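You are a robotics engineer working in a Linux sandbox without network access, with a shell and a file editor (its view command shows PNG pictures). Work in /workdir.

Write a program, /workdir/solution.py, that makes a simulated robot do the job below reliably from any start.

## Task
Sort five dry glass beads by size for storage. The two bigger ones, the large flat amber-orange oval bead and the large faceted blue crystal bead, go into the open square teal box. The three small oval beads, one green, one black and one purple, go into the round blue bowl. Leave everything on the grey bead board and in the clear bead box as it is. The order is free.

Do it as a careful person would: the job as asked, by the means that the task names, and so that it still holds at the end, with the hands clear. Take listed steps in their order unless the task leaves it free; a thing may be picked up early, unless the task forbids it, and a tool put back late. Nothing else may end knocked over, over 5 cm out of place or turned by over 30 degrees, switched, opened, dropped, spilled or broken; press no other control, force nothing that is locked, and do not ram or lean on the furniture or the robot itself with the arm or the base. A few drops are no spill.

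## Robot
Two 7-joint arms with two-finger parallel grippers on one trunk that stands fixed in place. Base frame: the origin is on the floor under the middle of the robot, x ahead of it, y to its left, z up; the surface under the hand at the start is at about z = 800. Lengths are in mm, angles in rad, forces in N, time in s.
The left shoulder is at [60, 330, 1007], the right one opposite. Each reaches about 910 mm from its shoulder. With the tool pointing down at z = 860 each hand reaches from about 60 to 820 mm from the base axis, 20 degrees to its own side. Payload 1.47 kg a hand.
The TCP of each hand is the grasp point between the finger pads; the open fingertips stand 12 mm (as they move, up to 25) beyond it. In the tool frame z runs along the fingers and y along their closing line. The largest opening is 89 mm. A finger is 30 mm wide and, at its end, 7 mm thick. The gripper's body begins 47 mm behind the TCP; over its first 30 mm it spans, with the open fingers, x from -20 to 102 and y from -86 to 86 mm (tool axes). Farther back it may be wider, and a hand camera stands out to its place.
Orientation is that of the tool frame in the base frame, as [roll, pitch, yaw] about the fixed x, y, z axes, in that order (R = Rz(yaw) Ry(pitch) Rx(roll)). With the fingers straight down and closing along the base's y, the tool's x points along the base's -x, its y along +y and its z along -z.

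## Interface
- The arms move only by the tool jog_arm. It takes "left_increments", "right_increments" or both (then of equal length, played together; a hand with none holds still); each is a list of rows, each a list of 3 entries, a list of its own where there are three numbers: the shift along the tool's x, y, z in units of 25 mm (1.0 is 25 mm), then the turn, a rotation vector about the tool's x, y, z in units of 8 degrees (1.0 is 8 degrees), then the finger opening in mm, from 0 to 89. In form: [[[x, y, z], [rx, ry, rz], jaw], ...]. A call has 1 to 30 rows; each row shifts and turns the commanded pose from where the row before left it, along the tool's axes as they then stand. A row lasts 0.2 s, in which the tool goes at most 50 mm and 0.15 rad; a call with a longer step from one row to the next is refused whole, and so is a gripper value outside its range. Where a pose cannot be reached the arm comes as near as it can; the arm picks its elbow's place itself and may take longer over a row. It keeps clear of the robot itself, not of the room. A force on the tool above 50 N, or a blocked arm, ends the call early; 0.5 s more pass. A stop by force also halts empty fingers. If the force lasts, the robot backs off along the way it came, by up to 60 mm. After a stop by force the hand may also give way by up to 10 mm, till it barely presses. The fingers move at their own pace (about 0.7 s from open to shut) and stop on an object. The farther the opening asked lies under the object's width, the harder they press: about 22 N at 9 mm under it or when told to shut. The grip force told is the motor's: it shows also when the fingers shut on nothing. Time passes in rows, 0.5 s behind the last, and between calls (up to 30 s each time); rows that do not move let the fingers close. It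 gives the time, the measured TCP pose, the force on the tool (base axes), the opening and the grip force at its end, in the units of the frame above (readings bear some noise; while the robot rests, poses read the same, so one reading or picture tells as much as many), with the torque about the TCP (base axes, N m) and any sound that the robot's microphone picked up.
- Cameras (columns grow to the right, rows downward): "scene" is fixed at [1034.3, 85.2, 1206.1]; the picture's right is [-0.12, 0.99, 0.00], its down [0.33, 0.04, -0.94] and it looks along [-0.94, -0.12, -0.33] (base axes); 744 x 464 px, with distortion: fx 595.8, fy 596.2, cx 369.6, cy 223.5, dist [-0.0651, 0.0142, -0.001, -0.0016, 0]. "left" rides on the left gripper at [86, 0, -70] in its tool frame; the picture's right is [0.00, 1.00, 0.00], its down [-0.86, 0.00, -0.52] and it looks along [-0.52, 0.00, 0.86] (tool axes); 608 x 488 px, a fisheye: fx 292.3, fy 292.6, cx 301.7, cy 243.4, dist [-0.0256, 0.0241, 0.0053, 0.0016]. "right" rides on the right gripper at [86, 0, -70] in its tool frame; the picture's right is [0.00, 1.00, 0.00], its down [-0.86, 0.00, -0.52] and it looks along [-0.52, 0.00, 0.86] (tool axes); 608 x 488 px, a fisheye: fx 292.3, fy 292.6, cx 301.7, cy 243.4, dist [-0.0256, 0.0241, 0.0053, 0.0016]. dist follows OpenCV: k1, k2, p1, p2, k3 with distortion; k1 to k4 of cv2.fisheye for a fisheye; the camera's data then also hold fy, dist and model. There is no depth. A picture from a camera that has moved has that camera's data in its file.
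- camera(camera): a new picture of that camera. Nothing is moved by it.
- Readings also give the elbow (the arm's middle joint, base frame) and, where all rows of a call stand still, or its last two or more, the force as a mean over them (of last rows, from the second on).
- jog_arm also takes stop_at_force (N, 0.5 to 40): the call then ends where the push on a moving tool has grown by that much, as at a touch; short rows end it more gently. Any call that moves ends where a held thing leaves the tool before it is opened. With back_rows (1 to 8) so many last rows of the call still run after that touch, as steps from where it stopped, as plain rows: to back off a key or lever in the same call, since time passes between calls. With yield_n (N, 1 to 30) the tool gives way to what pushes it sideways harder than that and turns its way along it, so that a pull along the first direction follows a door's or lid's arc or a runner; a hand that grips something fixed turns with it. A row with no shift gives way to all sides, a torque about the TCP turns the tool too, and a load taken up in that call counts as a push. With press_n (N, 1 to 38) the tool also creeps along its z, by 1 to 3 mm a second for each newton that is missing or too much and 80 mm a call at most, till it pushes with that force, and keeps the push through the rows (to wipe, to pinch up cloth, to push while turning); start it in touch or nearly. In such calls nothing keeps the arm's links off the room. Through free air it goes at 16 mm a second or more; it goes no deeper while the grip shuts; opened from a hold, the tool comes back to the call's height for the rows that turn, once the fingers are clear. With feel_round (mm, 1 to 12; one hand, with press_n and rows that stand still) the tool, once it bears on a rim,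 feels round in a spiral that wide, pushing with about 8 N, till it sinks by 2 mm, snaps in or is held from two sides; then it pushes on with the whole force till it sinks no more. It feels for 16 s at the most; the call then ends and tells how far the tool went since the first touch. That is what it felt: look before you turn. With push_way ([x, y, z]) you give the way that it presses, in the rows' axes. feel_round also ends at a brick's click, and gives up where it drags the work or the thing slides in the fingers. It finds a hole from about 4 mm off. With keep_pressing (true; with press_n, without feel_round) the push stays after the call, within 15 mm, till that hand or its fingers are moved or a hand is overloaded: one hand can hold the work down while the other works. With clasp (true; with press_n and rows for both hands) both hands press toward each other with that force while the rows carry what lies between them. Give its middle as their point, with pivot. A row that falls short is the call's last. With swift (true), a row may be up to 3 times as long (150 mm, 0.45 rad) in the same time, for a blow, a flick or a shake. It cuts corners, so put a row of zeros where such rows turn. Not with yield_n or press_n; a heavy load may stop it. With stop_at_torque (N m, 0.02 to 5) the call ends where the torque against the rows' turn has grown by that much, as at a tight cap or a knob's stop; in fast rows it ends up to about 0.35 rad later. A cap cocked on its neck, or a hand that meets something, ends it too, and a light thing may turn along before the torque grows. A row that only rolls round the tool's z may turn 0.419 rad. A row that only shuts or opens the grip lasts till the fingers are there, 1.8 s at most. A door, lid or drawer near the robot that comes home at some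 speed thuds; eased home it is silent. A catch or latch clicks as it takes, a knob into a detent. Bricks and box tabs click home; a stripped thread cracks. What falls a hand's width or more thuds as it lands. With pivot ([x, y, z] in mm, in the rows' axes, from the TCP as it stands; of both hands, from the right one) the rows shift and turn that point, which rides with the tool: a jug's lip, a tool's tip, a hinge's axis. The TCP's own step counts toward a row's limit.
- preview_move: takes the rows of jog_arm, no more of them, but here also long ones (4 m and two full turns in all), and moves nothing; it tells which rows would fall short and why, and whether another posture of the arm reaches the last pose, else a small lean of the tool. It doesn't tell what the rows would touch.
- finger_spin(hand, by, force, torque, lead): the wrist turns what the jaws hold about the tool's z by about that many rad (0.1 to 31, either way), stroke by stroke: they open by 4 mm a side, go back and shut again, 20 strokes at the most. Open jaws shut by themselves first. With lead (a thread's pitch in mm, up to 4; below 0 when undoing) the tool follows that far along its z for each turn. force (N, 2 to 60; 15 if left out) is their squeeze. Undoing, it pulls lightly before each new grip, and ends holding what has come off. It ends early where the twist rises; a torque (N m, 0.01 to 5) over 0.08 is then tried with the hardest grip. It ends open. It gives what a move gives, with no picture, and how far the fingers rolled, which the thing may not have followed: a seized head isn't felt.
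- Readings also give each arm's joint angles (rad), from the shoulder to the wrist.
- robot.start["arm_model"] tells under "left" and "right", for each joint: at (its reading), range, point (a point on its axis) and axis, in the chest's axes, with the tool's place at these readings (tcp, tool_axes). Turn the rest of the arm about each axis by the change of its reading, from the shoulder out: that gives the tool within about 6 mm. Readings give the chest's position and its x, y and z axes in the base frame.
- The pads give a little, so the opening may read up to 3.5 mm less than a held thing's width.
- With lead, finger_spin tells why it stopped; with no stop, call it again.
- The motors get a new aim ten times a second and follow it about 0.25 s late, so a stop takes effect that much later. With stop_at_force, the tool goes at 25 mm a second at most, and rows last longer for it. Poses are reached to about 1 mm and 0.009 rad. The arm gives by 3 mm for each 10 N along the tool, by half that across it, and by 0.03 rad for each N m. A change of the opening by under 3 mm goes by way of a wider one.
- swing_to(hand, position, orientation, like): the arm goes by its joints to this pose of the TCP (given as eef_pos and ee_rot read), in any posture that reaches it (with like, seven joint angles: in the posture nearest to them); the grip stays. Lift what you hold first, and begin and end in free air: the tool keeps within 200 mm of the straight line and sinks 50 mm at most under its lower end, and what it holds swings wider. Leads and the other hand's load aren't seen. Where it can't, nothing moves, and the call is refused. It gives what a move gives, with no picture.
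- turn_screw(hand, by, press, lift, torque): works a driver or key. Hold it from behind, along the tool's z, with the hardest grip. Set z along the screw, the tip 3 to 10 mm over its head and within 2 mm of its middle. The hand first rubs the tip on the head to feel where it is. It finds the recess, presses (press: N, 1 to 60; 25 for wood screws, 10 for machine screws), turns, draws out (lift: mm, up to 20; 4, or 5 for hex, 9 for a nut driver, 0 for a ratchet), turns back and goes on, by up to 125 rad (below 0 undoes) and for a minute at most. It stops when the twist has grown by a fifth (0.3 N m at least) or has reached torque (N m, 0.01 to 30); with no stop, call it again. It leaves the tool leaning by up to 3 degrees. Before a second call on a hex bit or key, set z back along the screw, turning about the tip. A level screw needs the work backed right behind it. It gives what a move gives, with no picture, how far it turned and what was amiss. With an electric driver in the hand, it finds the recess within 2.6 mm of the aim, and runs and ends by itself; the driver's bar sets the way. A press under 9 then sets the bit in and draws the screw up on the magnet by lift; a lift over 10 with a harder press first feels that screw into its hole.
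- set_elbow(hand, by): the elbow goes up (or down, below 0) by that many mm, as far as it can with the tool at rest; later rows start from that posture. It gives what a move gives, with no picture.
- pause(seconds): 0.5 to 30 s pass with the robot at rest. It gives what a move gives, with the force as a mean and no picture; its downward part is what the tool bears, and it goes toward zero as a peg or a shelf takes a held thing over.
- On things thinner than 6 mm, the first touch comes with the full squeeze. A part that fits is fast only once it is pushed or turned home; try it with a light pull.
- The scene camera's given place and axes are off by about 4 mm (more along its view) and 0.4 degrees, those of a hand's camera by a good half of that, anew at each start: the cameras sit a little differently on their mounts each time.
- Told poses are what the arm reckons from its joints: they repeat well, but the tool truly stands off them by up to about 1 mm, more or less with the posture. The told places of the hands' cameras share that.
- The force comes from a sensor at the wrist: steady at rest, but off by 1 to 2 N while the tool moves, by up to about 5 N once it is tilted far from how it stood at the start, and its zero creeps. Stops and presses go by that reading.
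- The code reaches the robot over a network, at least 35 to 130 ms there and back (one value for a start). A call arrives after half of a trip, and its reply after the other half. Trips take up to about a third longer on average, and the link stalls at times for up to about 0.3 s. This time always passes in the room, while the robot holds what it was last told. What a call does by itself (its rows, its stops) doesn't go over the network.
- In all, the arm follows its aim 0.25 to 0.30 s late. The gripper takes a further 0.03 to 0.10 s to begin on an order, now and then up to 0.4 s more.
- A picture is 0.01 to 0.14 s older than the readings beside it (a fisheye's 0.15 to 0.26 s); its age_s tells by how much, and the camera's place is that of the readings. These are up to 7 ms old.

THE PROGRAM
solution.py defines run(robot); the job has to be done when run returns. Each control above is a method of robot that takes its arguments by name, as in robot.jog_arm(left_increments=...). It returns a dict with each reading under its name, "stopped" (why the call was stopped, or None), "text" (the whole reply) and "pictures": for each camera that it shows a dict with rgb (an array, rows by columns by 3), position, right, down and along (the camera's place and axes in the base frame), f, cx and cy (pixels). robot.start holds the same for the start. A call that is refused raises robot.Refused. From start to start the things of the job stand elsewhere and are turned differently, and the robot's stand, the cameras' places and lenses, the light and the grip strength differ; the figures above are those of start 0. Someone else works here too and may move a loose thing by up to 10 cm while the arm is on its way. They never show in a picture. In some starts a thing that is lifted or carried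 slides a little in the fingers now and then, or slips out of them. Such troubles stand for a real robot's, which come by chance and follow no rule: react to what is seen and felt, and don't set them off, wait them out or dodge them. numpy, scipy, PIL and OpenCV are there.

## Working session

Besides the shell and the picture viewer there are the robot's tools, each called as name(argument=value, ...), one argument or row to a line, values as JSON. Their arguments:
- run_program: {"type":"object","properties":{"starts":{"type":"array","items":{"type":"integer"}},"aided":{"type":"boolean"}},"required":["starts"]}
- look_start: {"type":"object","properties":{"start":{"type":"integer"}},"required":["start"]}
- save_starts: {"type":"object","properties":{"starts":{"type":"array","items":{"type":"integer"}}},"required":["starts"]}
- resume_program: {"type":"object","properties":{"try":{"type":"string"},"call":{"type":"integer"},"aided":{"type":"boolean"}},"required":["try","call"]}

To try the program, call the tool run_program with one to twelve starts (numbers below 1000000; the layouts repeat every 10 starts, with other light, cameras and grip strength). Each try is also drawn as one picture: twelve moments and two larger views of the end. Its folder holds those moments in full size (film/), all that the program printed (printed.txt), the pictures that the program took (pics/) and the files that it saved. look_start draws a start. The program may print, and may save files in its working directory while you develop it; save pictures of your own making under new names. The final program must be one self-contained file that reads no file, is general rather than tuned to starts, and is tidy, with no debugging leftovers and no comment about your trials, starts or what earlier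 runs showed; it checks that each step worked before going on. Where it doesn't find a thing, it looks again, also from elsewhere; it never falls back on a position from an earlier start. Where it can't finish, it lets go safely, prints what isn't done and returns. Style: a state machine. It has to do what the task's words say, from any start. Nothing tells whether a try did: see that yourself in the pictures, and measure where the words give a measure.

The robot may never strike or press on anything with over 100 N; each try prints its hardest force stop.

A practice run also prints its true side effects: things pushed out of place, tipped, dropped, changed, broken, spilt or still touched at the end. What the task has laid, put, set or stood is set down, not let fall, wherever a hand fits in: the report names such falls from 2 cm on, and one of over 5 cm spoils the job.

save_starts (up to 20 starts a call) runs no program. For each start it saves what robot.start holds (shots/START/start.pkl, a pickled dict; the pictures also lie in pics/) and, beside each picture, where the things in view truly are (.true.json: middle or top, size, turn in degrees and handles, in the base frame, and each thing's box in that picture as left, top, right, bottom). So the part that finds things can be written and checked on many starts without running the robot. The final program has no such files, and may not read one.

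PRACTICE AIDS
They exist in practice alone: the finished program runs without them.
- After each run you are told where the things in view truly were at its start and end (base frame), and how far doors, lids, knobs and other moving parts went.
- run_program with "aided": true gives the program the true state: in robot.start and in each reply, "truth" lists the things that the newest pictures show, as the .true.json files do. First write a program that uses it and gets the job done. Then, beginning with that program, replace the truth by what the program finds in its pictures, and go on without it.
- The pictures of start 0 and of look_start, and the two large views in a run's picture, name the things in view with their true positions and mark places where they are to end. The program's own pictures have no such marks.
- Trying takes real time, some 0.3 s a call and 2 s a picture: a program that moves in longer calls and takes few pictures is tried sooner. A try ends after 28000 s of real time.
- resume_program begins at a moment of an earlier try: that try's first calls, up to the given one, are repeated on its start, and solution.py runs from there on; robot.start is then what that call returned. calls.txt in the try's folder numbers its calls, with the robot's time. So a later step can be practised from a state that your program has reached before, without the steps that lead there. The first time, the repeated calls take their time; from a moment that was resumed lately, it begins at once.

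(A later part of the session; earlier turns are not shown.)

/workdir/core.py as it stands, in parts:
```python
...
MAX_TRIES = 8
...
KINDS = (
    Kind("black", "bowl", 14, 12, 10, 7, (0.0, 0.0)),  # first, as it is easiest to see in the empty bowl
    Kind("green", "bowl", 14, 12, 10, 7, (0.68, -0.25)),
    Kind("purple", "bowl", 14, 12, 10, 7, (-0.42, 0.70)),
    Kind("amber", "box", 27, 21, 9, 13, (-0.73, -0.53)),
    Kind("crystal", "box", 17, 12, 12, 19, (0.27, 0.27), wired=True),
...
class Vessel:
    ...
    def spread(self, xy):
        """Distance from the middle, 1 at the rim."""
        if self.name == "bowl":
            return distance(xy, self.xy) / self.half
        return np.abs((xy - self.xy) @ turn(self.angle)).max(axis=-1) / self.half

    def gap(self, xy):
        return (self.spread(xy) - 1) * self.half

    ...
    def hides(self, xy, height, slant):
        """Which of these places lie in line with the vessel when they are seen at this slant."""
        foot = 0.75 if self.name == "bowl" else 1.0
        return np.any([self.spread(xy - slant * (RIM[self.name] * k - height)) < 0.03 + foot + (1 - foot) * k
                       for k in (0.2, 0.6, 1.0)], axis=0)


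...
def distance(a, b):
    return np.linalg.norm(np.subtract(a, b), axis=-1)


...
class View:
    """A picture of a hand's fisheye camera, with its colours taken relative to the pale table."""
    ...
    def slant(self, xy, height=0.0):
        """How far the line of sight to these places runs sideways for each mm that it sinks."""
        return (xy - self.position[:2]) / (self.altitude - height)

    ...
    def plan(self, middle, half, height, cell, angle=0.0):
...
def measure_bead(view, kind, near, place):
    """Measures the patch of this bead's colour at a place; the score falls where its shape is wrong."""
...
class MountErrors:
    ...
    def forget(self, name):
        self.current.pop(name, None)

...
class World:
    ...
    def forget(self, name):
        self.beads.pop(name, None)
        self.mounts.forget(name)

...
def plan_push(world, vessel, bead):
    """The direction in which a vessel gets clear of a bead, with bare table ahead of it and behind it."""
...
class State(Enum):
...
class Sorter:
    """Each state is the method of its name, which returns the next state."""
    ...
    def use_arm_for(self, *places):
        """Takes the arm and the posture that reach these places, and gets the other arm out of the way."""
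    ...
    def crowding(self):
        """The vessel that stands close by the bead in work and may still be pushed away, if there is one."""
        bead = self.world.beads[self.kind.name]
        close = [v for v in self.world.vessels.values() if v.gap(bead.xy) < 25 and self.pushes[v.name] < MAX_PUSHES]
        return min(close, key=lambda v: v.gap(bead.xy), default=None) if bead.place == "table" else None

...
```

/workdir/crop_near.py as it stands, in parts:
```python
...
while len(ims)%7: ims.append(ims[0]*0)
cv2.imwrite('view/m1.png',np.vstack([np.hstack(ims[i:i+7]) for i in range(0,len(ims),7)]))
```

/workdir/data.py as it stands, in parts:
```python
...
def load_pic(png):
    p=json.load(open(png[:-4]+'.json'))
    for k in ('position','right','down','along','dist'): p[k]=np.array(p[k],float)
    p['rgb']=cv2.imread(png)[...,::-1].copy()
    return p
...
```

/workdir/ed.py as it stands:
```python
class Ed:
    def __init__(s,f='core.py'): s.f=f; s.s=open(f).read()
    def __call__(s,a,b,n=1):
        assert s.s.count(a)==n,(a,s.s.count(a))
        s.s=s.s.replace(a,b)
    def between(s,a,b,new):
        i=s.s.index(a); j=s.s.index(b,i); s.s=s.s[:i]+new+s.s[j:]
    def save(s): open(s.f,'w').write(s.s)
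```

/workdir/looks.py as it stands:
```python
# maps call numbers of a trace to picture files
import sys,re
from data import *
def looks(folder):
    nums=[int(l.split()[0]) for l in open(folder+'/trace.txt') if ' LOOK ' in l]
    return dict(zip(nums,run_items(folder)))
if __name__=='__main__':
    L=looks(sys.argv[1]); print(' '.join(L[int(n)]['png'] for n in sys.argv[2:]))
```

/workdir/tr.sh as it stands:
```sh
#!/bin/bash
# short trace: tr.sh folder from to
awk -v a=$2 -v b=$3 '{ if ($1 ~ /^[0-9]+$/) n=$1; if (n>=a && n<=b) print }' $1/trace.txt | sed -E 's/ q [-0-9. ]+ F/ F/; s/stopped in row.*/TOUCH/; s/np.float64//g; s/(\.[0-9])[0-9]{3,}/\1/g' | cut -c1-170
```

```bash
cd /workdir && grep SEQ runs/019_start4[03]/trace.txt; grep -n "DROPPED\|LOOK\|^STATE [gsmlcv]" runs/019_start40/trace.txt | grep -v "STATE choose" | sed -E 's/Spot.*//; s/box\([^;]*;?//; s/(amber|crystal)@[^;]*;?//g' | cut -d: -f2- | cut -c1-150 | head -90
```

```text
runs/019_start40/trace.txt:SEQ survey choose aim:bl grasp carry choose search choose aim:bl grasp carry choose search choose aim:bl choose search choose aim:bl choose search choose aim:bl choose search choose aim:bl OK search choose check choose search choose aim:gr choose search choose aim:pu grasp carry line_up choose search choose check choose aim:am grasp carry line_up choose search choose check choose aim:cr OK verify finish
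runs/019_start43/trace.txt:SEQ survey choose aim:bl OK aim:gr grasp carry choose search choose aim:gr grasp carry choose search choose check choose aim:pu grasp carry choose search choose aim:pu grasp carry line_up choose search choose check choose aim:am OK aim:cr grasp carry choose search choose check choose verify finish
STATE survey None right 
  3 LOOK r black@table(304,-120) s1.00 e3.5; bowl(349,80) s1.00 e5.8; green@table(503,-103) s1.00 e3.3; purple@table(391,-231) s1.00 e2.9
  5 LOOK r  green@table(503,-103) s1.00 e3.0; purple@table(392,-230) s1.00 e2.8
  6 LOOK l  black@table(307,-124) s1.00 e3.6; bowl(353,83) s1.20 e2.1;   green@table(510,-108) s1.00 e5.5
  8 LOOK l   green@table(506,-104) s1.00 e0.4
  13 LOOK r black@table(305,-119) s1.00 e1.8; bowl(348,82) s1.20 e4.8
  15 LOOK r black@table(308,-122) s1.00 e1.8
STATE grasp black right 
STATE carry black right 
  DROPPED black
STATE search black right 
  27 LOOK r  black@table(309,-59) s1.00 e1.7; bowl(351,83) s1.20 e1.9;  purple@table(395,-233) s1.00 e1.4
  30 LOOK l black@table(314,-61) s1.00 e3.6
  32 LOOK l black@table(312,-58) s1.00 e1.5; 
STATE grasp black left 
STATE carry black left 
  DROPPED black
STATE search black left 
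  43 LOOK l  bowl(352,85) s1.20 e0.0;  purple@table(396,-231) s1.00 e2.6
  45 LOOK l  bowl(354,85) s1.20 e2.0; 
  47 LOOK l  bowl(353,85) s1.20 e1.0;  green@table(508,-103) s1.00 e2.7; purple@table(397,-231) s1.00 e2.9
  49 LOOK l  green@table(507,-102) s1.00 e2.4; purple@table(396,-229) s1.00 e3.6
  51 LOOK l  bowl(354,88) s1.20 e3.5;   green@table(508,-100) s0.84 e4.2
  54 LOOK r  green@table(508,-99) s1.00 e5.6; purple@table(395,-229) s1.00 e3.4
  57 LOOK l  bowl(354,85) s1.20 e2.0; 
  59 LOOK l  bowl(354,85) s1.20 e2.0;  
  61 LOOK l  bowl(353,85) s1.23 e1.0;  
  63 LOOK l  bowl(354,85) s1.23 e2.0;   green@table(509,-104) s1.00 e3.2
  65 LOOK l bowl(354,86) s1.23 e2.1;  
  67 LOOK l black@table(499,-102) s0.67 e7.3; bowl(355,85) s1.23 e3.0;   green@table(507,-104) s1.00 e1.4; purple@table(395,-232) s1.00 e1.1
  72 LOOK r black@table(498,-104) s0.47 e8.4;  green@table(508,-102) s1.00 e2.5; purple@table(396,-230) s1.00 e2.8
  74 LOOK r green@table(508,-107) s1.00 e3.4
STATE search black right 
  78 LOOK r  green@table(508,-101) s1.00 e3.0; purple@table(395,-228) s1.00 e4.1
  80 LOOK r  green@table(506,-106) s1.00 e2.2; purple@table(393,-235) s1.00 e2.6
  82 LOOK r   green@table(507,-103) s1.00 e1.5; purple@table(395,-230) s1.00 e2.5
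  84 LOOK r  bowl(352,85) s1.23 e0.0;   green@table(506,-104) s1.00 e0.4; purple@table(394,-232) s1.00 e0.3
  86 LOOK r  green@table(508,-104) s1.00 e2.0; purple@table(395,-232) s1.00 e1.4
  89 LOOK l  bowl(352,87) s1.23 e2.0;   green@table(504,-103) s0.84 e2.2
  91 LOOK l  bowl(353,86) s1.23 e1.3; 
  93 LOOK l  bowl(353,84) s1.23 e1.1;  
  95 LOOK l  bowl(354,85) s1.23 e2.0;  
  97 LOOK l  bowl(353,85) s1.23 e1.0;   green@table(509,-104) s1.00 e3.1
  99 LOOK l bowl(354,85) s1.23 e2.0;  
  101 LOOK l black@table(499,-101) s0.70 e7.7; bowl(355,85) s1.23 e3.0;   green@table(508,-103) s1.00 e1.8; purple@table(396,-231) s1.00 e2.8
  106 LOOK r  green@table(508,-102) s1.00 e3.3; purple@table(396,-230) s1.00 e2.9
STATE search black right 
  110 LOOK r  green@table(509,-102) s1.00 e2.9; purple@table(397,-230) s1.00 e3.6
  112 LOOK r bowl(354,81) s1.23 e4.5;  green@table(506,-107) s1.00 e3.0; purple@table(393,-234) s1.00 e2.5
  114 LOOK r   green@table(506,-103) s1.00 e1.4; purple@table(394,-230) s1.00 e2.2
  116 LOOK r  bowl(351,85) s1.23 e1.0;  green@table(506,-104) s1.00 e0.3; purple@table(393,-232) s1.00 e0.6
  118 LOOK r  green@table(507,-104) s1.00 e1.5; purple@table(395,-232) s1.00 e0.9
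  121 LOOK l  bowl(353,86) s1.23 e1.5;   green@table(508,-104) s0.85 e2.3
  123 LOOK l  bowl(354,85) s1.23 e2.0; 
  125 LOOK l  bowl(353,85) s1.23 e1.0;  
  127 LOOK l  bowl(354,86) s1.23 e2.1;  
  129 LOOK l  bowl(353,85) s1.23 e1.1;   green@table(509,-103) s1.00 e2.7
  131 LOOK l bowl(353,85) s1.23 e1.0;  
  133 LOOK l black@table(499,-102) s0.64 e7.3; bowl(355,85) s1.23 e3.0;   green@table(507,-104) s1.00 e1.4; purple@table(395,-232) s1.00 e1.5
  138 LOOK r  green@table(505,-106) s1.00 e2.5
STATE search black right 
  142 LOOK r  green@table(507,-104) s1.00 e0.9; purple@table(394,-231) s1.00 e1.2
  144 LOOK r  green@table(506,-106) s1.00 e1.5; purple@table(393,-233) s1.00 e1.7
  146 LOOK r   green@table(506,-103) s1.00 e1.3; purple@table(393,-230) s1.00 e2.3
  148 LOOK r  bowl(353,84) s1.23 e1.4;   green@table(507,-105) s1.00 e1.0; purple@table(394,-232) s1.00 e0.3
  150 LOOK r  green@table(507,-104) s1.00 e1.0; purple@table(394,-232) s1.00 e0.4
  153 LOOK l  bowl(353,87) s1.23 e2.2;   green@table(507,-102) s0.85 e2.1
  155 LOOK l  bowl(353,85) s1.23 e1.0; 
  157 LOOK l  bowl(354,84) s1.23 e2.1;  
  159 LOOK l  bowl(354,85) s1.23 e2.0;  
  161 LOOK l  bowl(353,85) s1.23 e1.0;   green@table(507,-104) s1.00 e1.3
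  163 LOOK l bowl(353,85) s1.23 e1.0;  
  165 LOOK l black@table(499,-101) s0.74 e7.9; bowl(355,85) s1.23 e3.0;   green@table(507,-104) s1.00 e1.1; purple@table(395,-231) s1.00 e1.4
  170 LOOK r black@table(498,-103) s0.50 e8.3;  green@table(507,-103) s1.00 e1.5; purple@table(394,-231) s1.00 e0.8
  172 LOOK r black@table(499,-103) s0.55 e7.3;  green@table(508,-105) s1.00 e2.2; purple@table(395,-233) s1.00 e1.4
STATE grasp black right 
STATE carry black right 
STATE line_up black right 
  181 LOOK r  bowl(353,84) s1.23 e1.2;  
  183 LOOK r  bowl(353,85) s1.23 e1.1;  
STATE set_down black right 
STATE check black right 
  190 LOOK r  bowl(354,85) s1.23 e1.0;  
  192 LOOK r  bowl(353,86) s1.23 e0.6;   purple@table(393,-232) s0.83 e0.7
  194 LOOK r  bowl(352,84) s1.23 e1.7;  
STATE search black right 
  197 LOOK l  bowl(354,85) s1.23 e1.0;  purple@table(396,-232) s1.00 e2.1
  199 LOOK l  bowl(355,85) s1.23 e2.0;  
  201 LOOK l  bowl(354,85) s1.23 e1.0;  purple@table(397,-231) s1.00 e2.6
  203 LOOK l  purple@table(396,-232) s1.00 e2.1
```

```bash
cd /workdir && python3 - <<'E'
from looks import *; from core import *
L=looks('runs/019_start40'); P=np.array([360.,48.]); B=Vessel('bowl',np.array([352.,85.]),0,1); ims=[]
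for n,it in L.items():
    if not 40<n<135: continue
    v=View(load_pic(it['png']),it['jaw'],np.zeros(6)); pl=v.plan(P,35,5.,.4)
    if not pl.valid[88,88]: continue
    G=pl.light+(pl.a-pl.b)/3; rgb=np.exp(np.dstack([G+pl.b,G,G-pl.a]))
    im=np.clip(rgb*350,0,255).astype(np.uint8).copy()
    m=measure_bead(v,KINDS[0],P,'table')
    cv2.putText(im,'%d h%d s%.2f'%(n,B.hides(P,5.,v.slant(P,5.)),m.score),(1,12),0,.45,(0,0,255),1); cv2.putText(im,'sl %.2f %.2f'%tuple(v.slant(P)),(1,170),0,.45,(0,0,255),1); ims.append(im)
while len(ims)%9: ims.append(ims[0]*0)
cv2.imwrite('view/m1.png',np.vstack([np.hstack(ims[i:i+9]) for i in range(0,len(ims),9)]))
E
```

```text
(no output)
```

View /workdir/view/m1.png

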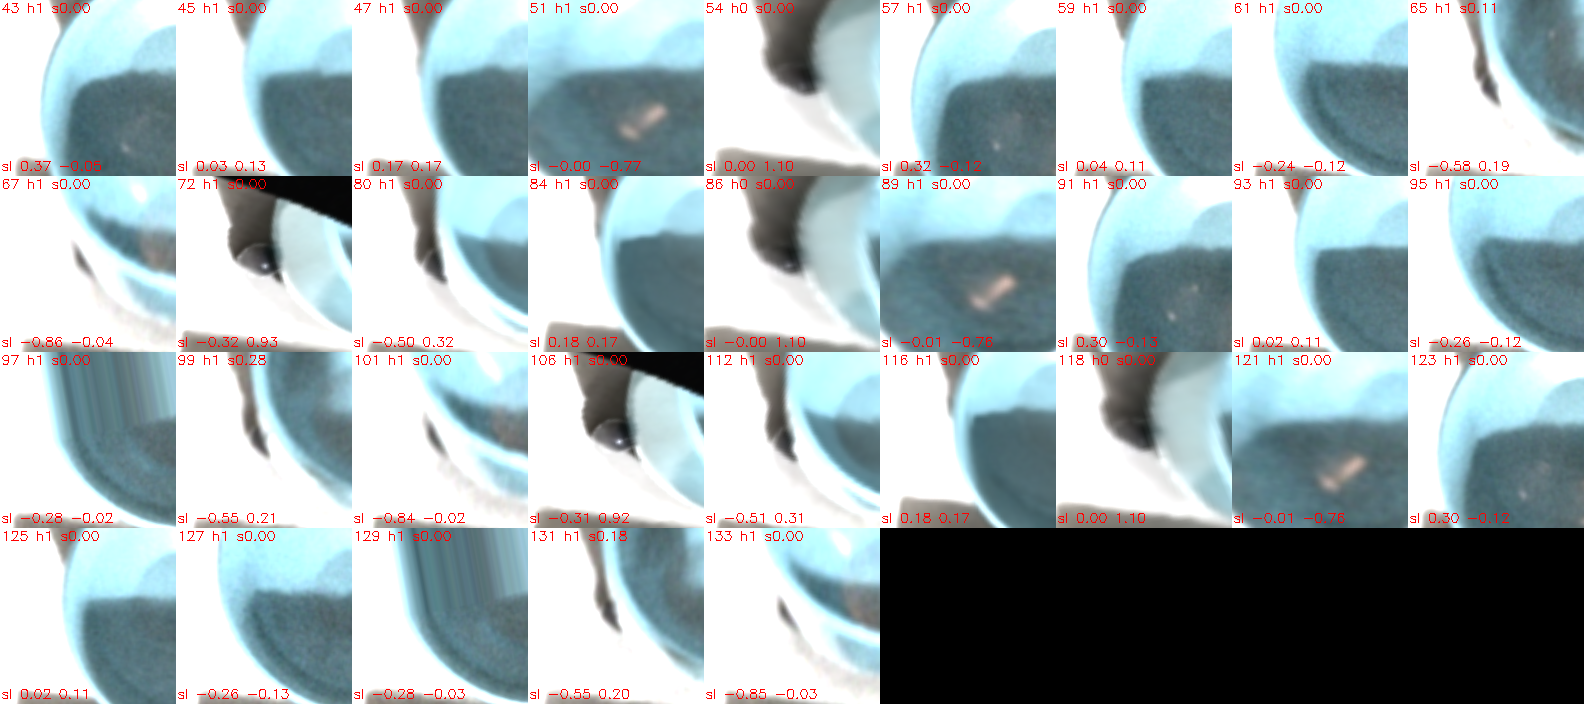

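```bash
cd /workdir && cp core.py core_v5.py && python3 - <<'E'
from ed import Ed
e=Ed()
e('''            if bead.score > 0.4 and all(distance(bead.xy, other.xy) > 7 for other in found):
                found.append(bead)
''','''            apart = all(distance(bead.xy, other.xy) > (kind.width + other.kind.width) / 2 - 1 for other in found)
            if bead.score > 0.4 and apart:  # what overlaps another bead is that bead or its shadow
                found.append(bead)
''')
e('''def plan_push(world, vessel, bead):
    """The direction in which a vessel gets clear of a bead, with bare table ahead of it and behind it."""
''','''def plan_push(world, vessel, xy):
    """The direction in which a vessel gets clear of a place, with bare table ahead of it and behind it."""
''')
e('''PUSH * way).gap(bead.xy)''','''PUSH * way).gap(xy)''')
e('''        self.last_trace = None      # where the bead in work was last seen or held
''','''        self.last_trace = None      # where the bead in work was last seen or held
        self.in_the_way = None      # the vessel that is to be slid away from there
''')
e('''    def crowding(self):
        """The vessel that stands close by the bead in work and may still be pushed away, if there is one."""
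        bead = self.world.beads[self.kind.name]
''','''    def crowding(self, bead):
        """The vessel that stands close by a bead and may still be pushed away, if there is one."""
''')
e('''        """Looks round the bead's last trace, then round the vessels, then over the whole table."""
''','''        """Looks round the bead's last trace and the vessels, over the whole table, and under the bowl's rim."""
''')
e('''                return State.CHOOSE
        self.tries[self.kind] = MAX_TRIES
''','''                return State.CHOOSE
        bowl = world.vessels.get("bowl")
        if bowl and self.kind.name not in world.beads and not self.pushes["bowl"]:
            self.in_the_way = bowl
            self.last_trace = bowl.xy + (trace - bowl.xy) * 0.8 / max(bowl.spread(trace), 0.1)
            self.use_arm_for(bowl.xy)
            return State.MAKE_ROOM
        self.tries[self.kind] = MAX_TRIES
''')
e('''                return State.MAKE_ROOM if (hemmed_in or len(failed) > 1) and self.crowding() else State.GRASP
''','''                self.in_the_way, self.last_trace = self.crowding(bead), bead.xy
                return State.MAKE_ROOM if self.in_the_way and (hemmed_in or len(failed) > 1) else State.GRASP
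''')
e('''        arm, vessel = self.arm, self.crowding()
        way = plan_push(self.world, vessel, self.world.beads[self.kind.name])
''','''        arm, vessel = self.arm, self.in_the_way
        way = plan_push(self.world, vessel, self.last_trace)
''')
e('''        """Looks into both vessels once more; a bead that no longer shows there is taken up again."""
        self.verifications += 1
        self.kind, complete = None, True
''','''        """Looks into both vessels once more; every bead that does not show there gets another round."""
        self.rounds += 1
        self.kind = None
''')
e('''                    self.world.forget(kind.name)
                    complete = False
        return State.FINISH if complete or self.verifications > 2 else State.CHOOSE
''','''                    self.world.forget(kind.name)
        self.tries = Counter({kind: min(count, MAX_TRIES // 2) for kind, count in self.tries.items()})
        return State.FINISH if len(self.stored) == len(KINDS) or self.rounds == MAX_ROUNDS else State.CHOOSE
''')
e('''        self.verifications = 0
''','''        self.rounds = 0
''')
e('''MAX_TRIES = 8
''','''MAX_TRIES, MAX_ROUNDS = 8, 3
''')
e.save()
E
awk 'length>120{print FNR": "length}' core.py; grep -n "verifications" core.py; cat core.py devtail.py > solution.py; cat >> solution.py <<'E'
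_search0=Sorter.search
def _search(self):
    if self.last_trace is None and self.kind.name=='black' and not self.pushes['bowl']: self.last_trace=np.array([335.,20.])
    return _search0(self)
Sorter.search=_search
E
python3 -c "import solution"; ./tr.sh runs/019_start40 36 43
```

```text
  36 l t=76.4 [311.3, -57.4, 825.9] yaw -1.307 w 29.6 g 0.1 F -0.3  
  37 l t=78.1 [311.6, -57.7, 825.9] yaw -1.307 w 12.0 g 27.8 F 0.2  
  38 l t=79.7 [311.7, -58.1, 874.3] yaw -1.306 w 12.0 g 27.8 F 0.2  
STATE carry black left 
  39 l t=81.5 [329.7, 2.6, 873.9] yaw -1.306 w 12.0 g 27.8 F 0.2  
  40 l t=83.0 [339.8, 70.1, 873.7] yaw -1.307 w 21.6 g 0.1 F -0.2  
  41 l t=84.4 [340.0, 69.9, 874.0] yaw -1.307 w 0.0 g 23.0 F 0.2  
  DROPPED black
STATE choose black left 
STATE search black left 
  42 l t=87.9 [365.7, 73.6, 940.1] yaw -2.97 w 88.8 g 0.1 F 0.0  
  43 LOOK l amber@table(357,186) s1.00 e1.4; bowl(352,85) s1.20 e0.0; box(477,64) s1.24 e2.0; purple@table(396,-231) s1.00 e2.6
```

```bash
cd /workdir && sed -i 's/np.array(\[335.,20.\])/np.array([340.,70.])/' solution.py && tail -4 solution.py
```

```text
def _search(self):
    if self.last_trace is None and self.kind.name=='black' and not self.pushes['bowl']: self.last_trace=np.array([340.,70.])
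    return _search0(self)
Sorter.search=_search
```

resume_program(
  try="019_start40",
  call=41,
  aided=true,
)

```text
start 40: the program ran to its end; ended at 490 s after 208 calls; force stops 0; side effects: none; picture: runs/020_start40/film.png
truly, at the start (base frame, mm): faceted crystal bead middle [406.0, 224.0, 807.0], turned -72.0 degrees; gift box middle [476.0, 62.0, 816.0], turned 172.0 degrees; flat oval glass bead middle [358.0, 185.0, 804.0], turned -109.0 degrees; oval bead middle [506.0, -104.0, 805.0], turned 80.0 degrees; bead bowl middle [352.0, 85.0, 821.0], turned 114.0 degrees; oval bead middle [307.0, -120.0, 805.0], turned -124.0 degrees; oval bead middle [394.0, -232.0, 805.0], turned -117.0 degrees; resin pendant middle [575.0, -397.0, 808.0], turned -90.0 degrees; packet of two rings middle [686.0, -61.0, 817.0], turned -138.0 degrees; split ring middle [673.0, -33.0, 813.0], turned 70.0 degrees; resin pendant middle [625.0, -397.0, 808.0], turned -90.0 degrees; head pin middle [638.0, 50.0, 812.0], turned 105.0 degrees; small bag of spacers middle [719.0, -45.0, 818.0], turned 180.0 degrees; flower glass bead middle [644.0, 54.0, 808.0], turned 18.0 degrees; pewter blank middle [575.0, -455.0, 806.0], turned -90.0 degrees; foil glass bead middle [648.0, 68.0, 809.0], turned -98.0 degrees
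truly, at the end (base frame, mm): faceted crystal bead middle [479.0, 70.0, 810.0], turned 17.0 degrees; gift box middle [476.0, 61.0, 816.0], turned 172.0 degrees; flat oval glass bead middle [473.0, 38.0, 808.0], turned -104.0 degrees; oval bead middle [360.0, 128.0, 812.0], turned 88.0 degrees; bead bowl middle [359.0, 115.0, 821.0], turned 113.0 degrees; oval bead middle [357.0, 95.0, 813.0], turned 68.0 degrees; oval bead middle [373.0, 128.0, 812.0], turned 62.0 degrees; resin pendant middle [575.0, -397.0, 808.0], turned -90.0 degrees; pewter blank middle [575.0, -455.0, 806.0], turned -90.0 degrees; flower brooch middle [572.0, 545.0, 810.0], turned -90.0 degrees; resin pendant middle [625.0, -397.0, 808.0], turned -90.0 degrees; packet of blue beads middle [600.0, -525.0, 807.0], turned -90.0 degrees; finishing tray middle [600.0, -510.0, 806.0], turned -90.0 degrees; pewter blank middle [625.0, -455.0, 806.0], turned -90.0 degrees; silver cuff middle [622.0, 485.0, 816.0], turned 180.0 degrees; repair tray middle [600.0, 550.0, 807.0], turned -90.0 degrees
truly, parts that move: bead box lid turns from 0 (shut) to 180 (open) degrees: 180 at the start, 180 to 180 on the way, 180 at the end; UV lamp start key slides from 0 (shut) to 2 (open) mm: -0 at the start, -0 to -0 on the way, -0 at the end; cleaner start key slides from 0 (shut) to 2 (open) mm: -0 at the start, -0 to -0 on the way, -0 at the end; cleaner lid turns from 0 (shut) to 100 (open) degrees: -0 at the start, -0 to -0 on the way, -0 at the end
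Done: the three small beads are in the bowl and the two big ones in the box.
```

```bash
cd /workdir && grep SEQ runs/020_start40/trace.txt; cp core.py core_v6.py; cp core.py solution.py; diff core_v4.py solution.py | grep '^>' ; python3 - <<'E'
import ast,re
src=open('/workdir/solution.py').read(); t=ast.parse(src)
names=[n.name for n in ast.walk(t) if isinstance(n,(ast.FunctionDef,ast.ClassDef))]+[x.id for n in t.body if isinstance(n,ast.Assign) for x in ast.walk(n.targets[0]) if isinstance(x,ast.Name)]
print('used once:',[n for n in names if len(re.findall(r'\b'+n+r'\b',src))<2])
E
```

```text
SEQ survey choose search make_room choose aim:bl make_room choose aim:bl OK aim:gr OK aim:pu OK aim:am OK aim:cr OK verify finish
> MAX_TRIES, MAX_ROUNDS = 8, 3
>     found = []
>     while evidence.max() > 0.77:
>         found.append(Bead(kind, plan.xy[peak(evidence)], 0.0, "bowl", float(ramp(evidence.max(), 0.55, 1.1))))
>         evidence[distance(plan.xy, found[-1].xy) < kind.width] = 0
>     return found
>             return found + black_in_bowl(plan, where, kind)
>             apart = all(distance(bead.xy, other.xy) > (kind.width + other.kind.width) / 2 - 1 for other in found)
>             if bead.score > 0.4 and apart:  # what overlaps another bead is that bead or its shadow
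>     def take_in(self, arm, picture, wanted):
>         """Brings the vessels and the wanted kinds of beads up to date from a picture of this arm's camera."""
>         hand = arm.hand
>         view = View(picture, arm.opening, self.mounts.of(hand))
>             if vessel.name in self.fresh and view.grain(vessel.xy) < 1.6 and not arm.holds():  # a load hides too much
>                 return max(same, key=lambda b: b.score - distance(b.xy, before.xy) / 30)
> def plan_push(world, vessel, xy):
>     """The direction in which a vessel gets clear of a place, with bare table ahead of it and behind it."""
>         gap = replace(vessel, xy=vessel.xy + PUSH * way).gap(xy)
>         self.in_the_way = None      # the vessel that is to be slid away from there
>         self.rounds = 0
>         self.world.take_in(arm, self.robot.camera(camera=arm.hand)["pictures"][arm.hand], wanted)
>     def crowding(self, bead):
>         """The vessel that stands close by a bead and may still be pushed away, if there is one."""
>         """Looks round the bead's last trace and the vessels, over the whole table, and under the bowl's rim."""
>         bowl = world.vessels.get("bowl")
>         if bowl and self.kind.name not in world.beads and not self.pushes["bowl"]:
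>             self.in_the_way = bowl
>             self.last_trace = bowl.xy + (trace - bowl.xy) * 0.8 / max(bowl.spread(trace), 0.1)
>             self.use_arm_for(bowl.xy)
>             return State.MAKE_ROOM
>                 self.in_the_way, self.last_trace = self.crowding(bead), bead.xy
>                 return State.MAKE_ROOM if self.in_the_way and (hemmed_in or len(failed) > 1) else State.GRASP
>         arm, vessel = self.arm, self.in_the_way
>         way = plan_push(self.world, vessel, self.last_trace)
>         """Looks into both vessels once more; every bead that does not show there gets another round."""
>         self.rounds += 1
>         self.kind = None
>         self.tries = Counter({kind: min(count, MAX_TRIES // 2) for kind, count in self.tries.items()})
>         return State.FINISH if len(self.stored) == len(KINDS) or self.rounds == MAX_ROUNDS else State.CHOOSE
used once: ['survey', 'choose', 'search', 'aim', 'make_room', 'carry', 'line_up', 'set_down', 'check', 'put_back', 'verify', 'finish']
```

run_program(
  starts=[210,321,432,543,654,765,876,987,1098,1209],
)

```text
start 210: the program ran to its end; ended at 228 s after 128 calls; force stops 0; side effects: none; picture: runs/021_start210/film.png
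truly, at the start (base frame, mm): faceted crystal bead middle [406.0, 224.0, 807.0], turned -72.0 degrees; gift box middle [476.0, 62.0, 816.0], turned 172.0 degrees; flat oval glass bead middle [358.0, 185.0, 804.0], turned -109.0 degrees; oval bead middle [506.0, -104.0, 805.0], turned 80.0 degrees; bead bowl middle [352.0, 85.0, 821.0], turned 114.0 degrees; oval bead middle [307.0, -120.0, 805.0], turned -124.0 degrees; oval bead middle [394.0, -232.0, 805.0], turned -117.0 degrees; packet of two rings middle [686.0, -61.0, 817.0], turned -138.0 degrees; head pin middle [638.0, 50.0, 812.0], turned 105.0 degrees; flower glass bead middle [644.0, 54.0, 808.0], turned 18.0 degrees; small bag of spacers middle [720.0, -45.0, 818.0], turned 180.0 degrees; resin pendant middle [575.0, -397.0, 808.0], turned -90.0 degrees; foil glass bead middle [647.0, 68.0, 809.0], turned -98.0 degrees; bronze coin bead middle [664.0, 65.0, 806.0], turned -115.0 degrees; heart bead middle [656.0, 81.0, 806.0], turned -82.0 degrees; resin pendant middle [625.0, -397.0, 808.0], turned -90.0 degrees
truly, at the end (base frame, mm): faceted crystal bead middle [478.0, 75.0, 810.0], turned 17.0 degrees; gift box middle [476.0, 62.0, 816.0], turned 172.0 degrees; flat oval glass bead middle [472.0, 48.0, 808.0], turned -94.0 degrees; oval bead middle [359.0, 96.0, 812.0], turned 61.0 degrees; bead bowl middle [354.0, 88.0, 821.0], turned 115.0 degrees; oval bead middle [349.0, 78.0, 812.0], turned -117.0 degrees; oval bead middle [346.0, 99.0, 812.0], turned -6.0 degrees; resin pendant middle [575.0, -397.0, 808.0], turned -90.0 degrees; pewter blank middle [575.0, -455.0, 806.0], turned -90.0 degrees; resin pendant middle [625.0, -397.0, 808.0], turned -90.0 degrees; packet of blue beads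 middle [600.0, -525.0, 807.0], turned -90.0 degrees; finishing tray middle [600.0, -510.0, 806.0], turned -90.0 degrees; pewter blank middle [625.0, -455.0, 806.0], turned -90.0 degrees; repair tray middle [600.0, 550.0, 807.0], turned -90.0 degrees; packet of pink beads middle [600.0, -600.0, 807.0], turned -90.0 degrees; freshly tied bangle middle [730.0, -530.0, 804.0], turned 180.0 degrees
truly, parts that move: bead box lid turns from 0 (shut) to 180 (open) degrees: 180 at the start, 180 to 180 on the way, 180 at the end
Done: the three small beads are in the bowl and the two big ones in the box.

start 321: the program ran to its end; ended at 215 s after 129 calls; force stops 0; side effects: none; picture: runs/021_start321/film.png
truly, at the start (base frame, mm): faceted crystal bead middle [491.0, 224.0, 807.0], turned 36.0 degrees; gift box middle [305.0, 223.0, 816.0], turned -143.0 degrees; flat oval glass bead middle [421.0, 221.0, 804.0], turned 99.0 degrees; oval bead middle [461.0, -134.0, 805.0], turned 139.0 degrees; bead bowl middle [359.0, 66.0, 821.0], turned 179.0 degrees; oval bead middle [397.0, -122.0, 805.0], turned -96.0 degrees; oval bead middle [447.0, -288.0, 805.0], turned -27.0 degrees; head pin middle [638.0, 100.0, 812.0], turned 105.0 degrees; foil glass bead middle [647.0, 118.0, 809.0], turned -98.0 degrees; bronze coin bead middle [664.0, 115.0, 806.0], turned -115.0 degrees
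truly, at the end (base frame, mm): faceted crystal bead middle [297.0, 232.0, 810.0], turned 76.0 degrees; gift box middle [305.0, 223.0, 816.0], turned -143.0 degrees; flat oval glass bead middle [314.0, 211.0, 808.0], turned 129.0 degrees; oval bead middle [352.0, 78.0, 812.0], turned 93.0 degrees; bead bowl middle [357.0, 67.0, 821.0], turned -178.0 degrees; oval bead middle [355.0, 55.0, 812.0], turned -89.0 degrees; oval bead middle [368.0, 68.0, 812.0], turned -4.0 degrees; pewter blank middle [575.0, -405.0, 806.0], turned -90.0 degrees; resin pendant middle [575.0, -347.0, 808.0], turned -90.0 degrees; packet of blue beads middle [600.0, -475.0, 807.0], turned -90.0 degrees; finishing tray middle [600.0, -460.0, 806.0], turned -90.0 degrees; pewter blank middle [625.0, -405.0, 806.0], turned -90.0 degrees; resin pendant middle [625.0, -347.0, 808.0], turned -90.0 degrees; packet of pink beads middle [600.0, -550.0, 807.0], turned -90.0 degrees; flower brooch middle [572.0, 595.0, 810.0], turned -90.0 degrees; silver cuff middle [622.0, 535.0, 816.0], turned -180.0 degrees
truly, parts that move: bead box lid turns from 0 (shut) to 180 (open) degrees: 180 at the start, 180 to 180 on the way, 180 at the end
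Done: the three small beads are in the bowl and the two big ones in the box.

start 432: the program ran to its end; ended at 254 s after 144 calls; force stops 0; side effects: none; picture: runs/021_start432/film.png
truly, at the start (base frame, mm): faceted crystal bead middle [617.0, 270.0, 807.0], turned -171.0 degrees; gift box middle [575.0, -6.0, 816.0], turned 84.0 degrees; flat oval glass bead middle [425.0, 231.0, 804.0], turned 86.0 degrees; oval bead middle [614.0, -179.0, 805.0], turned -103.0 degrees; bead bowl middle [445.0, 53.0, 821.0], turned -110.0 degrees; oval bead middle [453.0, -217.0, 805.0], turned -94.0 degrees; oval bead middle [566.0, -284.0, 805.0], turned 125.0 degrees
truly, at the end (base frame, mm): faceted crystal bead middle [576.0, 15.0, 810.0], turned -121.0 degrees; gift box middle [575.0, -6.0, 816.0], turned 84.0 degrees; flat oval glass bead middle [572.0, -23.0, 808.0], turned 89.0 degrees; oval bead middle [448.0, 47.0, 812.0], turned -90.0 degrees; bead bowl middle [446.0, 56.0, 821.0], turned -112.0 degrees; oval bead middle [444.0, 69.0, 812.0], turned -92.0 degrees; oval bead middle [435.0, 53.0, 813.0], turned 168.0 degrees; resin pendant middle [675.0, -447.0, 808.0], turned -90.0 degrees; pewter blank middle [675.0, -505.0, 806.0], turned -90.0 degrees; repair tray middle [700.0, 500.0, 807.0], turned -90.0 degrees; resin pendant middle [725.0, -447.0, 808.0], turned -90.0 degrees; packet of blue beads middle [700.0, -575.0, 807.0], turned -90.0 degrees; finishing tray middle [700.0, -560.0, 806.0], turned -90.0 degrees; pewter blank middle [725.0, -505.0, 806.0], turned -90.0 degrees
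Done: the three small beads are in the bowl and the two big ones in the box.

start 543: the program ran to its end; ended at 237 s after 129 calls; force stops 0; side effects: none; picture: runs/021_start543/film.png
truly, at the start (base frame, mm): faceted crystal bead middle [571.0, 242.0, 807.0], turned -25.0 degrees; gift box middle [403.0, 2.0, 816.0], turned -24.0 degrees; flat oval glass bead middle [405.0, 262.0, 804.0], turned 170.0 degrees; oval bead middle [475.0, -106.0, 805.0], turned -81.0 degrees; bead bowl middle [535.0, 19.0, 821.0], turned -11.0 degrees; oval bead middle [418.0, -127.0, 805.0], turned 34.0 degrees; oval bead middle [470.0, -283.0, 805.0], turned -71.0 degrees
truly, at the end (base frame, mm): faceted crystal bead middle [407.0, 16.0, 810.0], turned 33.0 degrees; gift box middle [403.0, 2.0, 816.0], turned -24.0 degrees; flat oval glass bead middle [395.0, -11.0, 808.0], turned -118.0 degrees; oval bead middle [526.0, 27.0, 812.0], turned -31.0 degrees; bead bowl middle [536.0, 19.0, 821.0], turned -19.0 degrees; oval bead middle [550.0, 17.0, 812.0], turned 17.0 degrees; oval bead middle [537.0, 20.0, 814.0], turned 94.0 degrees; resin pendant middle [625.0, -397.0, 808.0], turned -90.0 degrees; pewter blank middle [625.0, -455.0, 806.0], turned -90.0 degrees; packet of blue beads middle [650.0, -525.0, 807.0], turned -90.0 degrees; resin pendant middle [675.0, -397.0, 808.0], turned -90.0 degrees; finishing tray middle [650.0, -510.0, 806.0], turned -90.0 degrees; pewter blank middle [675.0, -455.0, 806.0], turned -90.0 degrees; repair tray middle [650.0, 550.0, 807.0], turned -90.0 degrees; packet of pink beads middle [650.0, -600.0, 807.0], turned -90.0 degrees
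Done: the three small beads are in the bowl and the two big ones in the box.

start 654: the program ran to its end; ended at 257 s after 149 calls; force stops 0; side effects: none; picture: runs/021_start654/film.png
truly, at the start (base frame, mm): faceted crystal bead middle [522.0, 281.0, 807.0], turned 20.0 degrees; gift box middle [396.0, 70.0, 816.0], turned 61.0 degrees; flat oval glass bead middle [384.0, 183.0, 804.0], turned -43.0 degrees; oval bead middle [538.0, -175.0, 805.0], turned -100.0 degrees; bead bowl middle [535.0, -9.0, 821.0], turned 90.0 degrees; oval bead middle [507.0, -216.0, 805.0], turned 158.0 degrees; oval bead middle [570.0, -254.0, 805.0], turned -168.0 degrees; plain brass bar middle [595.0, 680.0, 803.0], turned -90.0 degrees; gold bangle middle [650.0, 565.0, 810.0], turned -90.0 degrees; sponge middle [640.0, 820.0, 816.0]; flower brooch middle [622.0, 495.0, 810.0], turned -90.0 degrees; repair tray middle [650.0, 500.0, 807.0], turned -90.0 degrees; water jug middle [770.0, 680.0, 872.0], turned 0.0 degrees; glue remover spray trigger middle [660.0, 980.0, 980.0], turned to -0.0 degrees (shut 0.0, open 20.0); silver cuff middle [672.0, 435.0, 816.0], turned 180.0 degrees; bench brush middle [740.0, 850.0, 817.0], turned -90.0 degrees
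truly, at the end (base frame, mm): faceted crystal bead middle [384.0, 76.0, 810.0], turned 95.0 degrees; gift box middle [396.0, 70.0, 816.0], turned 61.0 degrees; flat oval glass bead middle [409.0, 63.0, 808.0], turned -27.0 degrees; oval bead middle [546.0, -10.0, 812.0], turned -100.0 degrees; bead bowl middle [534.0, -6.0, 821.0], turned 88.0 degrees; oval bead middle [525.0, 0.0, 812.0], turned 150.0 degrees; oval bead middle [550.0, 3.0, 813.0], turned -137.0 degrees; resin pendant middle [625.0, -447.0, 808.0], turned -90.0 degrees; flower brooch middle [622.0, 495.0, 810.0], turned -90.0 degrees; pewter blank middle [625.0, -505.0, 806.0], turned -90.0 degrees; repair tray middle [650.0, 500.0, 807.0], turned -90.0 degrees; silver cuff middle [672.0, 435.0, 816.0], turned 180.0 degrees; resin pendant middle [675.0, -447.0, 808.0], turned -90.0 degrees; pewter blank middle [675.0, -505.0, 806.0], turned -90.0 degrees; gold bangle middle [650.0, 565.0, 810.0], turned -90.0 degrees; packet of blue beads middle [650.0, -575.0, 807.0], turned -90.0 degrees
truly, parts that move: glue remover spray trigger turns from 0 (shut) to 20 (open) degrees: -0 at the start, -0 to -0 on the way, -0 at the end
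Done: the three small beads are in the bowl and the two big ones in the box.

start 765: the program ran to its end; ended at 259 s after 145 calls; force stops 0; side effects: none; picture: runs/021_start765/film.png
truly, at the start (base frame, mm): faceted crystal bead middle [630.0, 275.0, 807.0], turned 41.0 degrees; gift box middle [426.0, 92.0, 816.0], turned 39.0 degrees; flat oval glass bead middle [564.0, 290.0, 804.0], turned -71.0 degrees; oval bead middle [580.0, -150.0, 805.0], turned -90.0 degrees; bead bowl middle [584.0, -46.0, 821.0], turned 12.0 degrees; oval bead middle [506.0, -166.0, 805.0], turned 78.0 degrees; oval bead middle [627.0, -297.0, 805.0], turned 36.0 degrees; plain brass bar middle [645.0, 730.0, 803.0], turned -90.0 degrees; flower brooch middle [672.0, 545.0, 810.0], turned -90.0 degrees; gold bangle middle [700.0, 615.0, 810.0], turned -90.0 degrees; repair tray middle [700.0, 550.0, 807.0], turned -90.0 degrees
truly, at the end (base frame, mm): faceted crystal bead middle [416.0, 102.0, 810.0], turned 85.0 degrees; gift box middle [426.0, 92.0, 816.0], turned 39.0 degrees; flat oval glass bead middle [435.0, 81.0, 808.0], turned -48.0 degrees; bead bowl middle [584.0, -44.0, 821.0], turned 10.0 degrees; oval bead middle [588.0, -30.0, 813.0], turned 104.0 degrees; oval bead middle [574.0, -34.0, 813.0], turned 69.0 degrees; resin pendant middle [675.0, -397.0, 808.0], turned -90.0 degrees; pewter blank middle [675.0, -455.0, 806.0], turned -90.0 degrees; flower brooch middle [672.0, 545.0, 810.0], turned -90.0 degrees; packet of blue beads middle [700.0, -525.0, 807.0], turned -90.0 degrees; finishing tray middle [700.0, -510.0, 806.0], turned -90.0 degrees; resin pendant middle [725.0, -397.0, 808.0], turned -90.0 degrees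; silver cuff middle [722.0, 485.0, 816.0], turned 180.0 degrees; pewter blank middle [725.0, -455.0, 806.0], turned -90.0 degrees; repair tray middle [700.0, 550.0, 807.0], turned -90.0 degrees; packet of pink beads middle [700.0, -600.0, 807.0], turned -90.0 degrees
Done: the three small beads are in the bowl and the two big ones in the box.

start 876: the program ran to its end; ended at 235 s after 128 calls; force stops 0; side effects: none; picture: runs/021_start876/film.png
truly, at the start (base frame, mm): faceted crystal bead middle [470.0, 201.0, 807.0], turned -118.0 degrees; gift box middle [310.0, -45.0, 816.0], turned 170.0 degrees; flat oval glass bead middle [296.0, 152.0, 804.0], turned 69.0 degrees; oval bead middle [444.0, -193.0, 805.0], turned -122.0 degrees; bead bowl middle [417.0, 84.0, 821.0], turned 39.0 degrees; oval bead middle [374.0, -215.0, 805.0], turned 12.0 degrees; oval bead middle [462.0, -368.0, 805.0], turned 92.0 degrees; foil glass bead middle [647.0, 18.0, 809.0], turned -98.0 degrees; flower glass bead middle [644.0, 4.0, 808.0], turned 18.0 degrees; long packet of beads middle [703.0, 161.0, 803.0], turned -87.0 degrees; bronze coin bead middle [664.0, 15.0, 806.0], turned -115.0 degrees; resin pendant middle [575.0, -447.0, 808.0], turned -90.0 degrees; oval clasp middle [716.0, 33.0, 813.0], turned -85.0 degrees; packet of two rings middle [686.0, -111.0, 817.0], turned -138.0 degrees; crystal slider bead middle [722.0, 17.0, 814.0], turned -136.0 degrees; bead board middle [720.0, 0.0, 808.0], turned -90.0 degrees
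truly, at the end (base frame, mm): faceted crystal bead middle [313.0, -29.0, 810.0], turned -147.0 degrees; gift box middle [310.0, -45.0, 816.0], turned 170.0 degrees; flat oval glass bead middle [308.0, -62.0, 808.0], turned 116.0 degrees; oval bead middle [434.0, 80.0, 812.0], turned 174.0 degrees; bead bowl middle [418.0, 83.0, 821.0], turned 36.0 degrees; oval bead middle [406.0, 86.0, 812.0], turned 5.0 degrees; oval bead middle [418.0, 75.0, 812.0], turned 85.0 degrees; resin pendant middle [575.0, -447.0, 808.0], turned -90.0 degrees; flower brooch middle [572.0, 495.0, 810.0], turned -90.0 degrees; pewter blank middle [575.0, -505.0, 806.0], turned -90.0 degrees; silver cuff middle [622.0, 435.0, 816.0], turned 180.0 degrees; repair tray middle [600.0, 500.0, 807.0], turned -90.0 degrees; resin pendant middle [625.0, -447.0, 808.0], turned -90.0 degrees; pewter blank middle [625.0, -505.0, 806.0], turned -90.0 degrees; finishing tray middle [600.0, -560.0, 806.0], turned -90.0 degrees; packet of blue beads middle [600.0, -575.0, 807.0], turned -90.0 degrees
Done: the three small beads are in the bowl and the two big ones in the box.

start 987: the program ran to its end; ended at 277 s after 158 calls; force stops 0; side effects: none; picture: runs/021_start987/film.png
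truly, at the start (base frame, mm): faceted crystal bead middle [505.0, 297.0, 807.0], turned -76.0 degrees; gift box middle [509.0, 14.0, 816.0], turned 152.0 degrees; flat oval glass bead middle [424.0, 330.0, 804.0], turned 35.0 degrees; oval bead middle [555.0, -141.0, 805.0], turned 103.0 degrees; bead bowl middle [367.0, -39.0, 821.0], turned -128.0 degrees; oval bead middle [383.0, -170.0, 805.0], turned -64.0 degrees; oval bead middle [529.0, -239.0, 805.0], turned -70.0 degrees; resin pendant middle [625.0, -397.0, 808.0], turned -90.0 degrees; resin pendant middle [675.0, -397.0, 808.0], turned -90.0 degrees; packet of two rings middle [736.0, -61.0, 817.0], turned -138.0 degrees; pewter blank middle [625.0, -455.0, 806.0], turned -90.0 degrees; head pin middle [688.0, 50.0, 812.0], turned 105.0 degrees; flower glass bead middle [694.0, 54.0, 808.0], turned 18.0 degrees; small bag of spacers middle [769.0, -45.0, 818.0], turned 180.0 degrees; pewter blank middle [675.0, -455.0, 806.0], turned -90.0 degrees
truly, at the end (base frame, mm): faceted crystal bead middle [520.0, 25.0, 809.0], turned -159.0 degrees; gift box middle [509.0, 14.0, 816.0], turned 152.0 degrees; flat oval glass bead middle [502.0, 1.0, 808.0], turned 68.0 degrees; oval bead middle [367.0, -28.0, 812.0], turned 124.0 degrees; bead bowl middle [370.0, -39.0, 821.0], turned -127.0 degrees; oval bead middle [378.0, -48.0, 812.0], turned -70.0 degrees; oval bead middle [360.0, -46.0, 812.0], turned -151.0 degrees; resin pendant middle [625.0, -397.0, 808.0], turned -90.0 degrees; pewter blank middle [625.0, -455.0, 806.0], turned -90.0 degrees; flower brooch middle [622.0, 545.0, 810.0], turned -90.0 degrees; packet of blue beads middle [650.0, -525.0, 807.0], turned -90.0 degrees; resin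 pendant middle [675.0, -397.0, 808.0], turned -90.0 degrees; finishing tray middle [650.0, -510.0, 806.0], turned -90.0 degrees; pewter blank middle [675.0, -455.0, 806.0], turned -90.0 degrees; silver cuff middle [672.0, 485.0, 816.0], turned 180.0 degrees; repair tray middle [650.0, 550.0, 807.0], turned -90.0 degrees
Done: the three small beads are in the bowl and the two big ones in the box.

start 1098: the program ran to its end; ended at 226 s after 128 calls; force stops 0; side effects: none; picture: runs/021_start1098/film.png
truly, at the start (base frame, mm): faceted crystal bead middle [464.0, 242.0, 807.0], turned 9.0 degrees; gift box middle [478.0, 71.0, 816.0], turned -47.0 degrees; flat oval glass bead middle [423.0, 320.0, 804.0], turned 8.0 degrees; oval bead middle [526.0, -88.0, 805.0], turned -158.0 degrees; bead bowl middle [341.0, 79.0, 821.0], turned -116.0 degrees; oval bead middle [424.0, -59.0, 805.0], turned 89.0 degrees; oval bead middle [466.0, -223.0, 805.0], turned -159.0 degrees; packet of two rings middle [686.0, -11.0, 817.0], turned -138.0 degrees; head pin middle [638.0, 100.0, 812.0], turned 105.0 degrees; flower glass bead middle [644.0, 104.0, 808.0], turned 18.0 degrees; foil glass bead middle [648.0, 118.0, 809.0], turned -98.0 degrees; resin pendant middle [575.0, -347.0, 808.0], turned -90.0 degrees; small bag of spacers middle [720.0, 5.0, 818.0], turned 180.0 degrees; small heart bead middle [667.0, 101.0, 809.0], turned -20.0 degrees; bronze coin bead middle [664.0, 115.0, 806.0], turned -115.0 degrees; barrel bead middle [724.0, -83.0, 807.0], turned -90.0 degrees
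truly, at the end (base frame, mm): faceted crystal bead middle [488.0, 81.0, 810.0], turned 2.0 degrees; gift box middle [478.0, 71.0, 816.0], turned -47.0 degrees; flat oval glass bead middle [467.0, 63.0, 808.0], turned 42.0 degrees; oval bead middle [347.0, 90.0, 812.0], turned -113.0 degrees; bead bowl middle [340.0, 76.0, 821.0], turned -119.0 degrees; oval bead middle [338.0, 63.0, 812.0], turned 89.0 degrees; oval bead middle [330.0, 80.0, 812.0], turned -135.0 degrees; pewter blank middle [575.0, -405.0, 806.0], turned -90.0 degrees; resin pendant middle [575.0, -347.0, 808.0], turned -90.0 degrees; packet of blue beads middle [600.0, -475.0, 807.0], turned -90.0 degrees; finishing tray middle [600.0, -460.0, 806.0], turned -90.0 degrees; pewter blank middle [625.0, -405.0, 806.0], turned -90.0 degrees; packet of pink beads middle [600.0, -550.0, 807.0], turned -90.0 degrees; flower brooch middle [572.0, 595.0, 810.0], turned -90.0 degrees; silver cuff middle [622.0, 535.0, 816.0], turned 180.0 degrees; repair tray middle [600.0, 600.0, 807.0], turned -90.0 degrees
truly, parts that move: bead box lid turns from 0 (shut) to 180 (open) degrees: 180 at the start, 180 to 180 on the way, 180 at the end
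Done: the three small beads are in the bowl and the two big ones in the box.

start 1209: the program ran to its end; ended at 263 s after 152 calls; force stops 0; side effects: none; picture: runs/021_start1209/film.png
truly, at the start (base frame, mm): faceted crystal bead middle [612.0, 274.0, 807.0], turned -179.0 degrees; gift box middle [480.0, 124.0, 816.0], turned -164.0 degrees; flat oval glass bead middle [512.0, 227.0, 804.0], turned 48.0 degrees; oval bead middle [571.0, -104.0, 805.0], turned 90.0 degrees; bead bowl middle [504.0, -9.0, 821.0], turned 172.0 degrees; oval bead middle [393.0, -144.0, 805.0], turned -16.0 degrees; oval bead middle [534.0, -244.0, 805.0], turned 137.0 degrees; plain brass bar middle [645.0, 730.0, 803.0], turned -90.0 degrees; flower brooch middle [672.0, 545.0, 810.0], turned -90.0 degrees; gold bangle middle [700.0, 615.0, 810.0], turned -90.0 degrees
truly, at the end (base frame, mm): faceted crystal bead middle [501.0, 128.0, 810.0], turned 161.0 degrees; gift box middle [480.0, 124.0, 816.0], turned -164.0 degrees; flat oval glass bead middle [468.0, 118.0, 808.0], turned 19.0 degrees; oval bead middle [514.0, -20.0, 812.0], turned 150.0 degrees; bead bowl middle [504.0, -11.0, 821.0], turned 173.0 degrees; oval bead middle [494.0, -8.0, 812.0], turned -13.0 degrees; oval bead middle [509.0, -2.0, 812.0], turned 150.0 degrees; resin pendant middle [675.0, -397.0, 808.0], turned -90.0 degrees; pewter blank middle [675.0, -455.0, 806.0], turned -90.0 degrees; flower brooch middle [672.0, 545.0, 810.0], turned -90.0 degrees; packet of blue beads middle [700.0, -525.0, 807.0], turned -90.0 degrees; finishing tray middle [700.0, -510.0, 806.0], turned -90.0 degrees; resin pendant middle [725.0, -397.0, 808.0], turned -90.0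 degrees; silver cuff middle [722.0, 485.0, 816.0], turned 180.0 degrees; pewter blank middle [725.0, -455.0, 806.0], turned -90.0 degrees; repair tray middle [700.0, 550.0, 807.0], turned -90.0 degrees
Done: the three small beads are in the bowl and the two big ones in the box.
```

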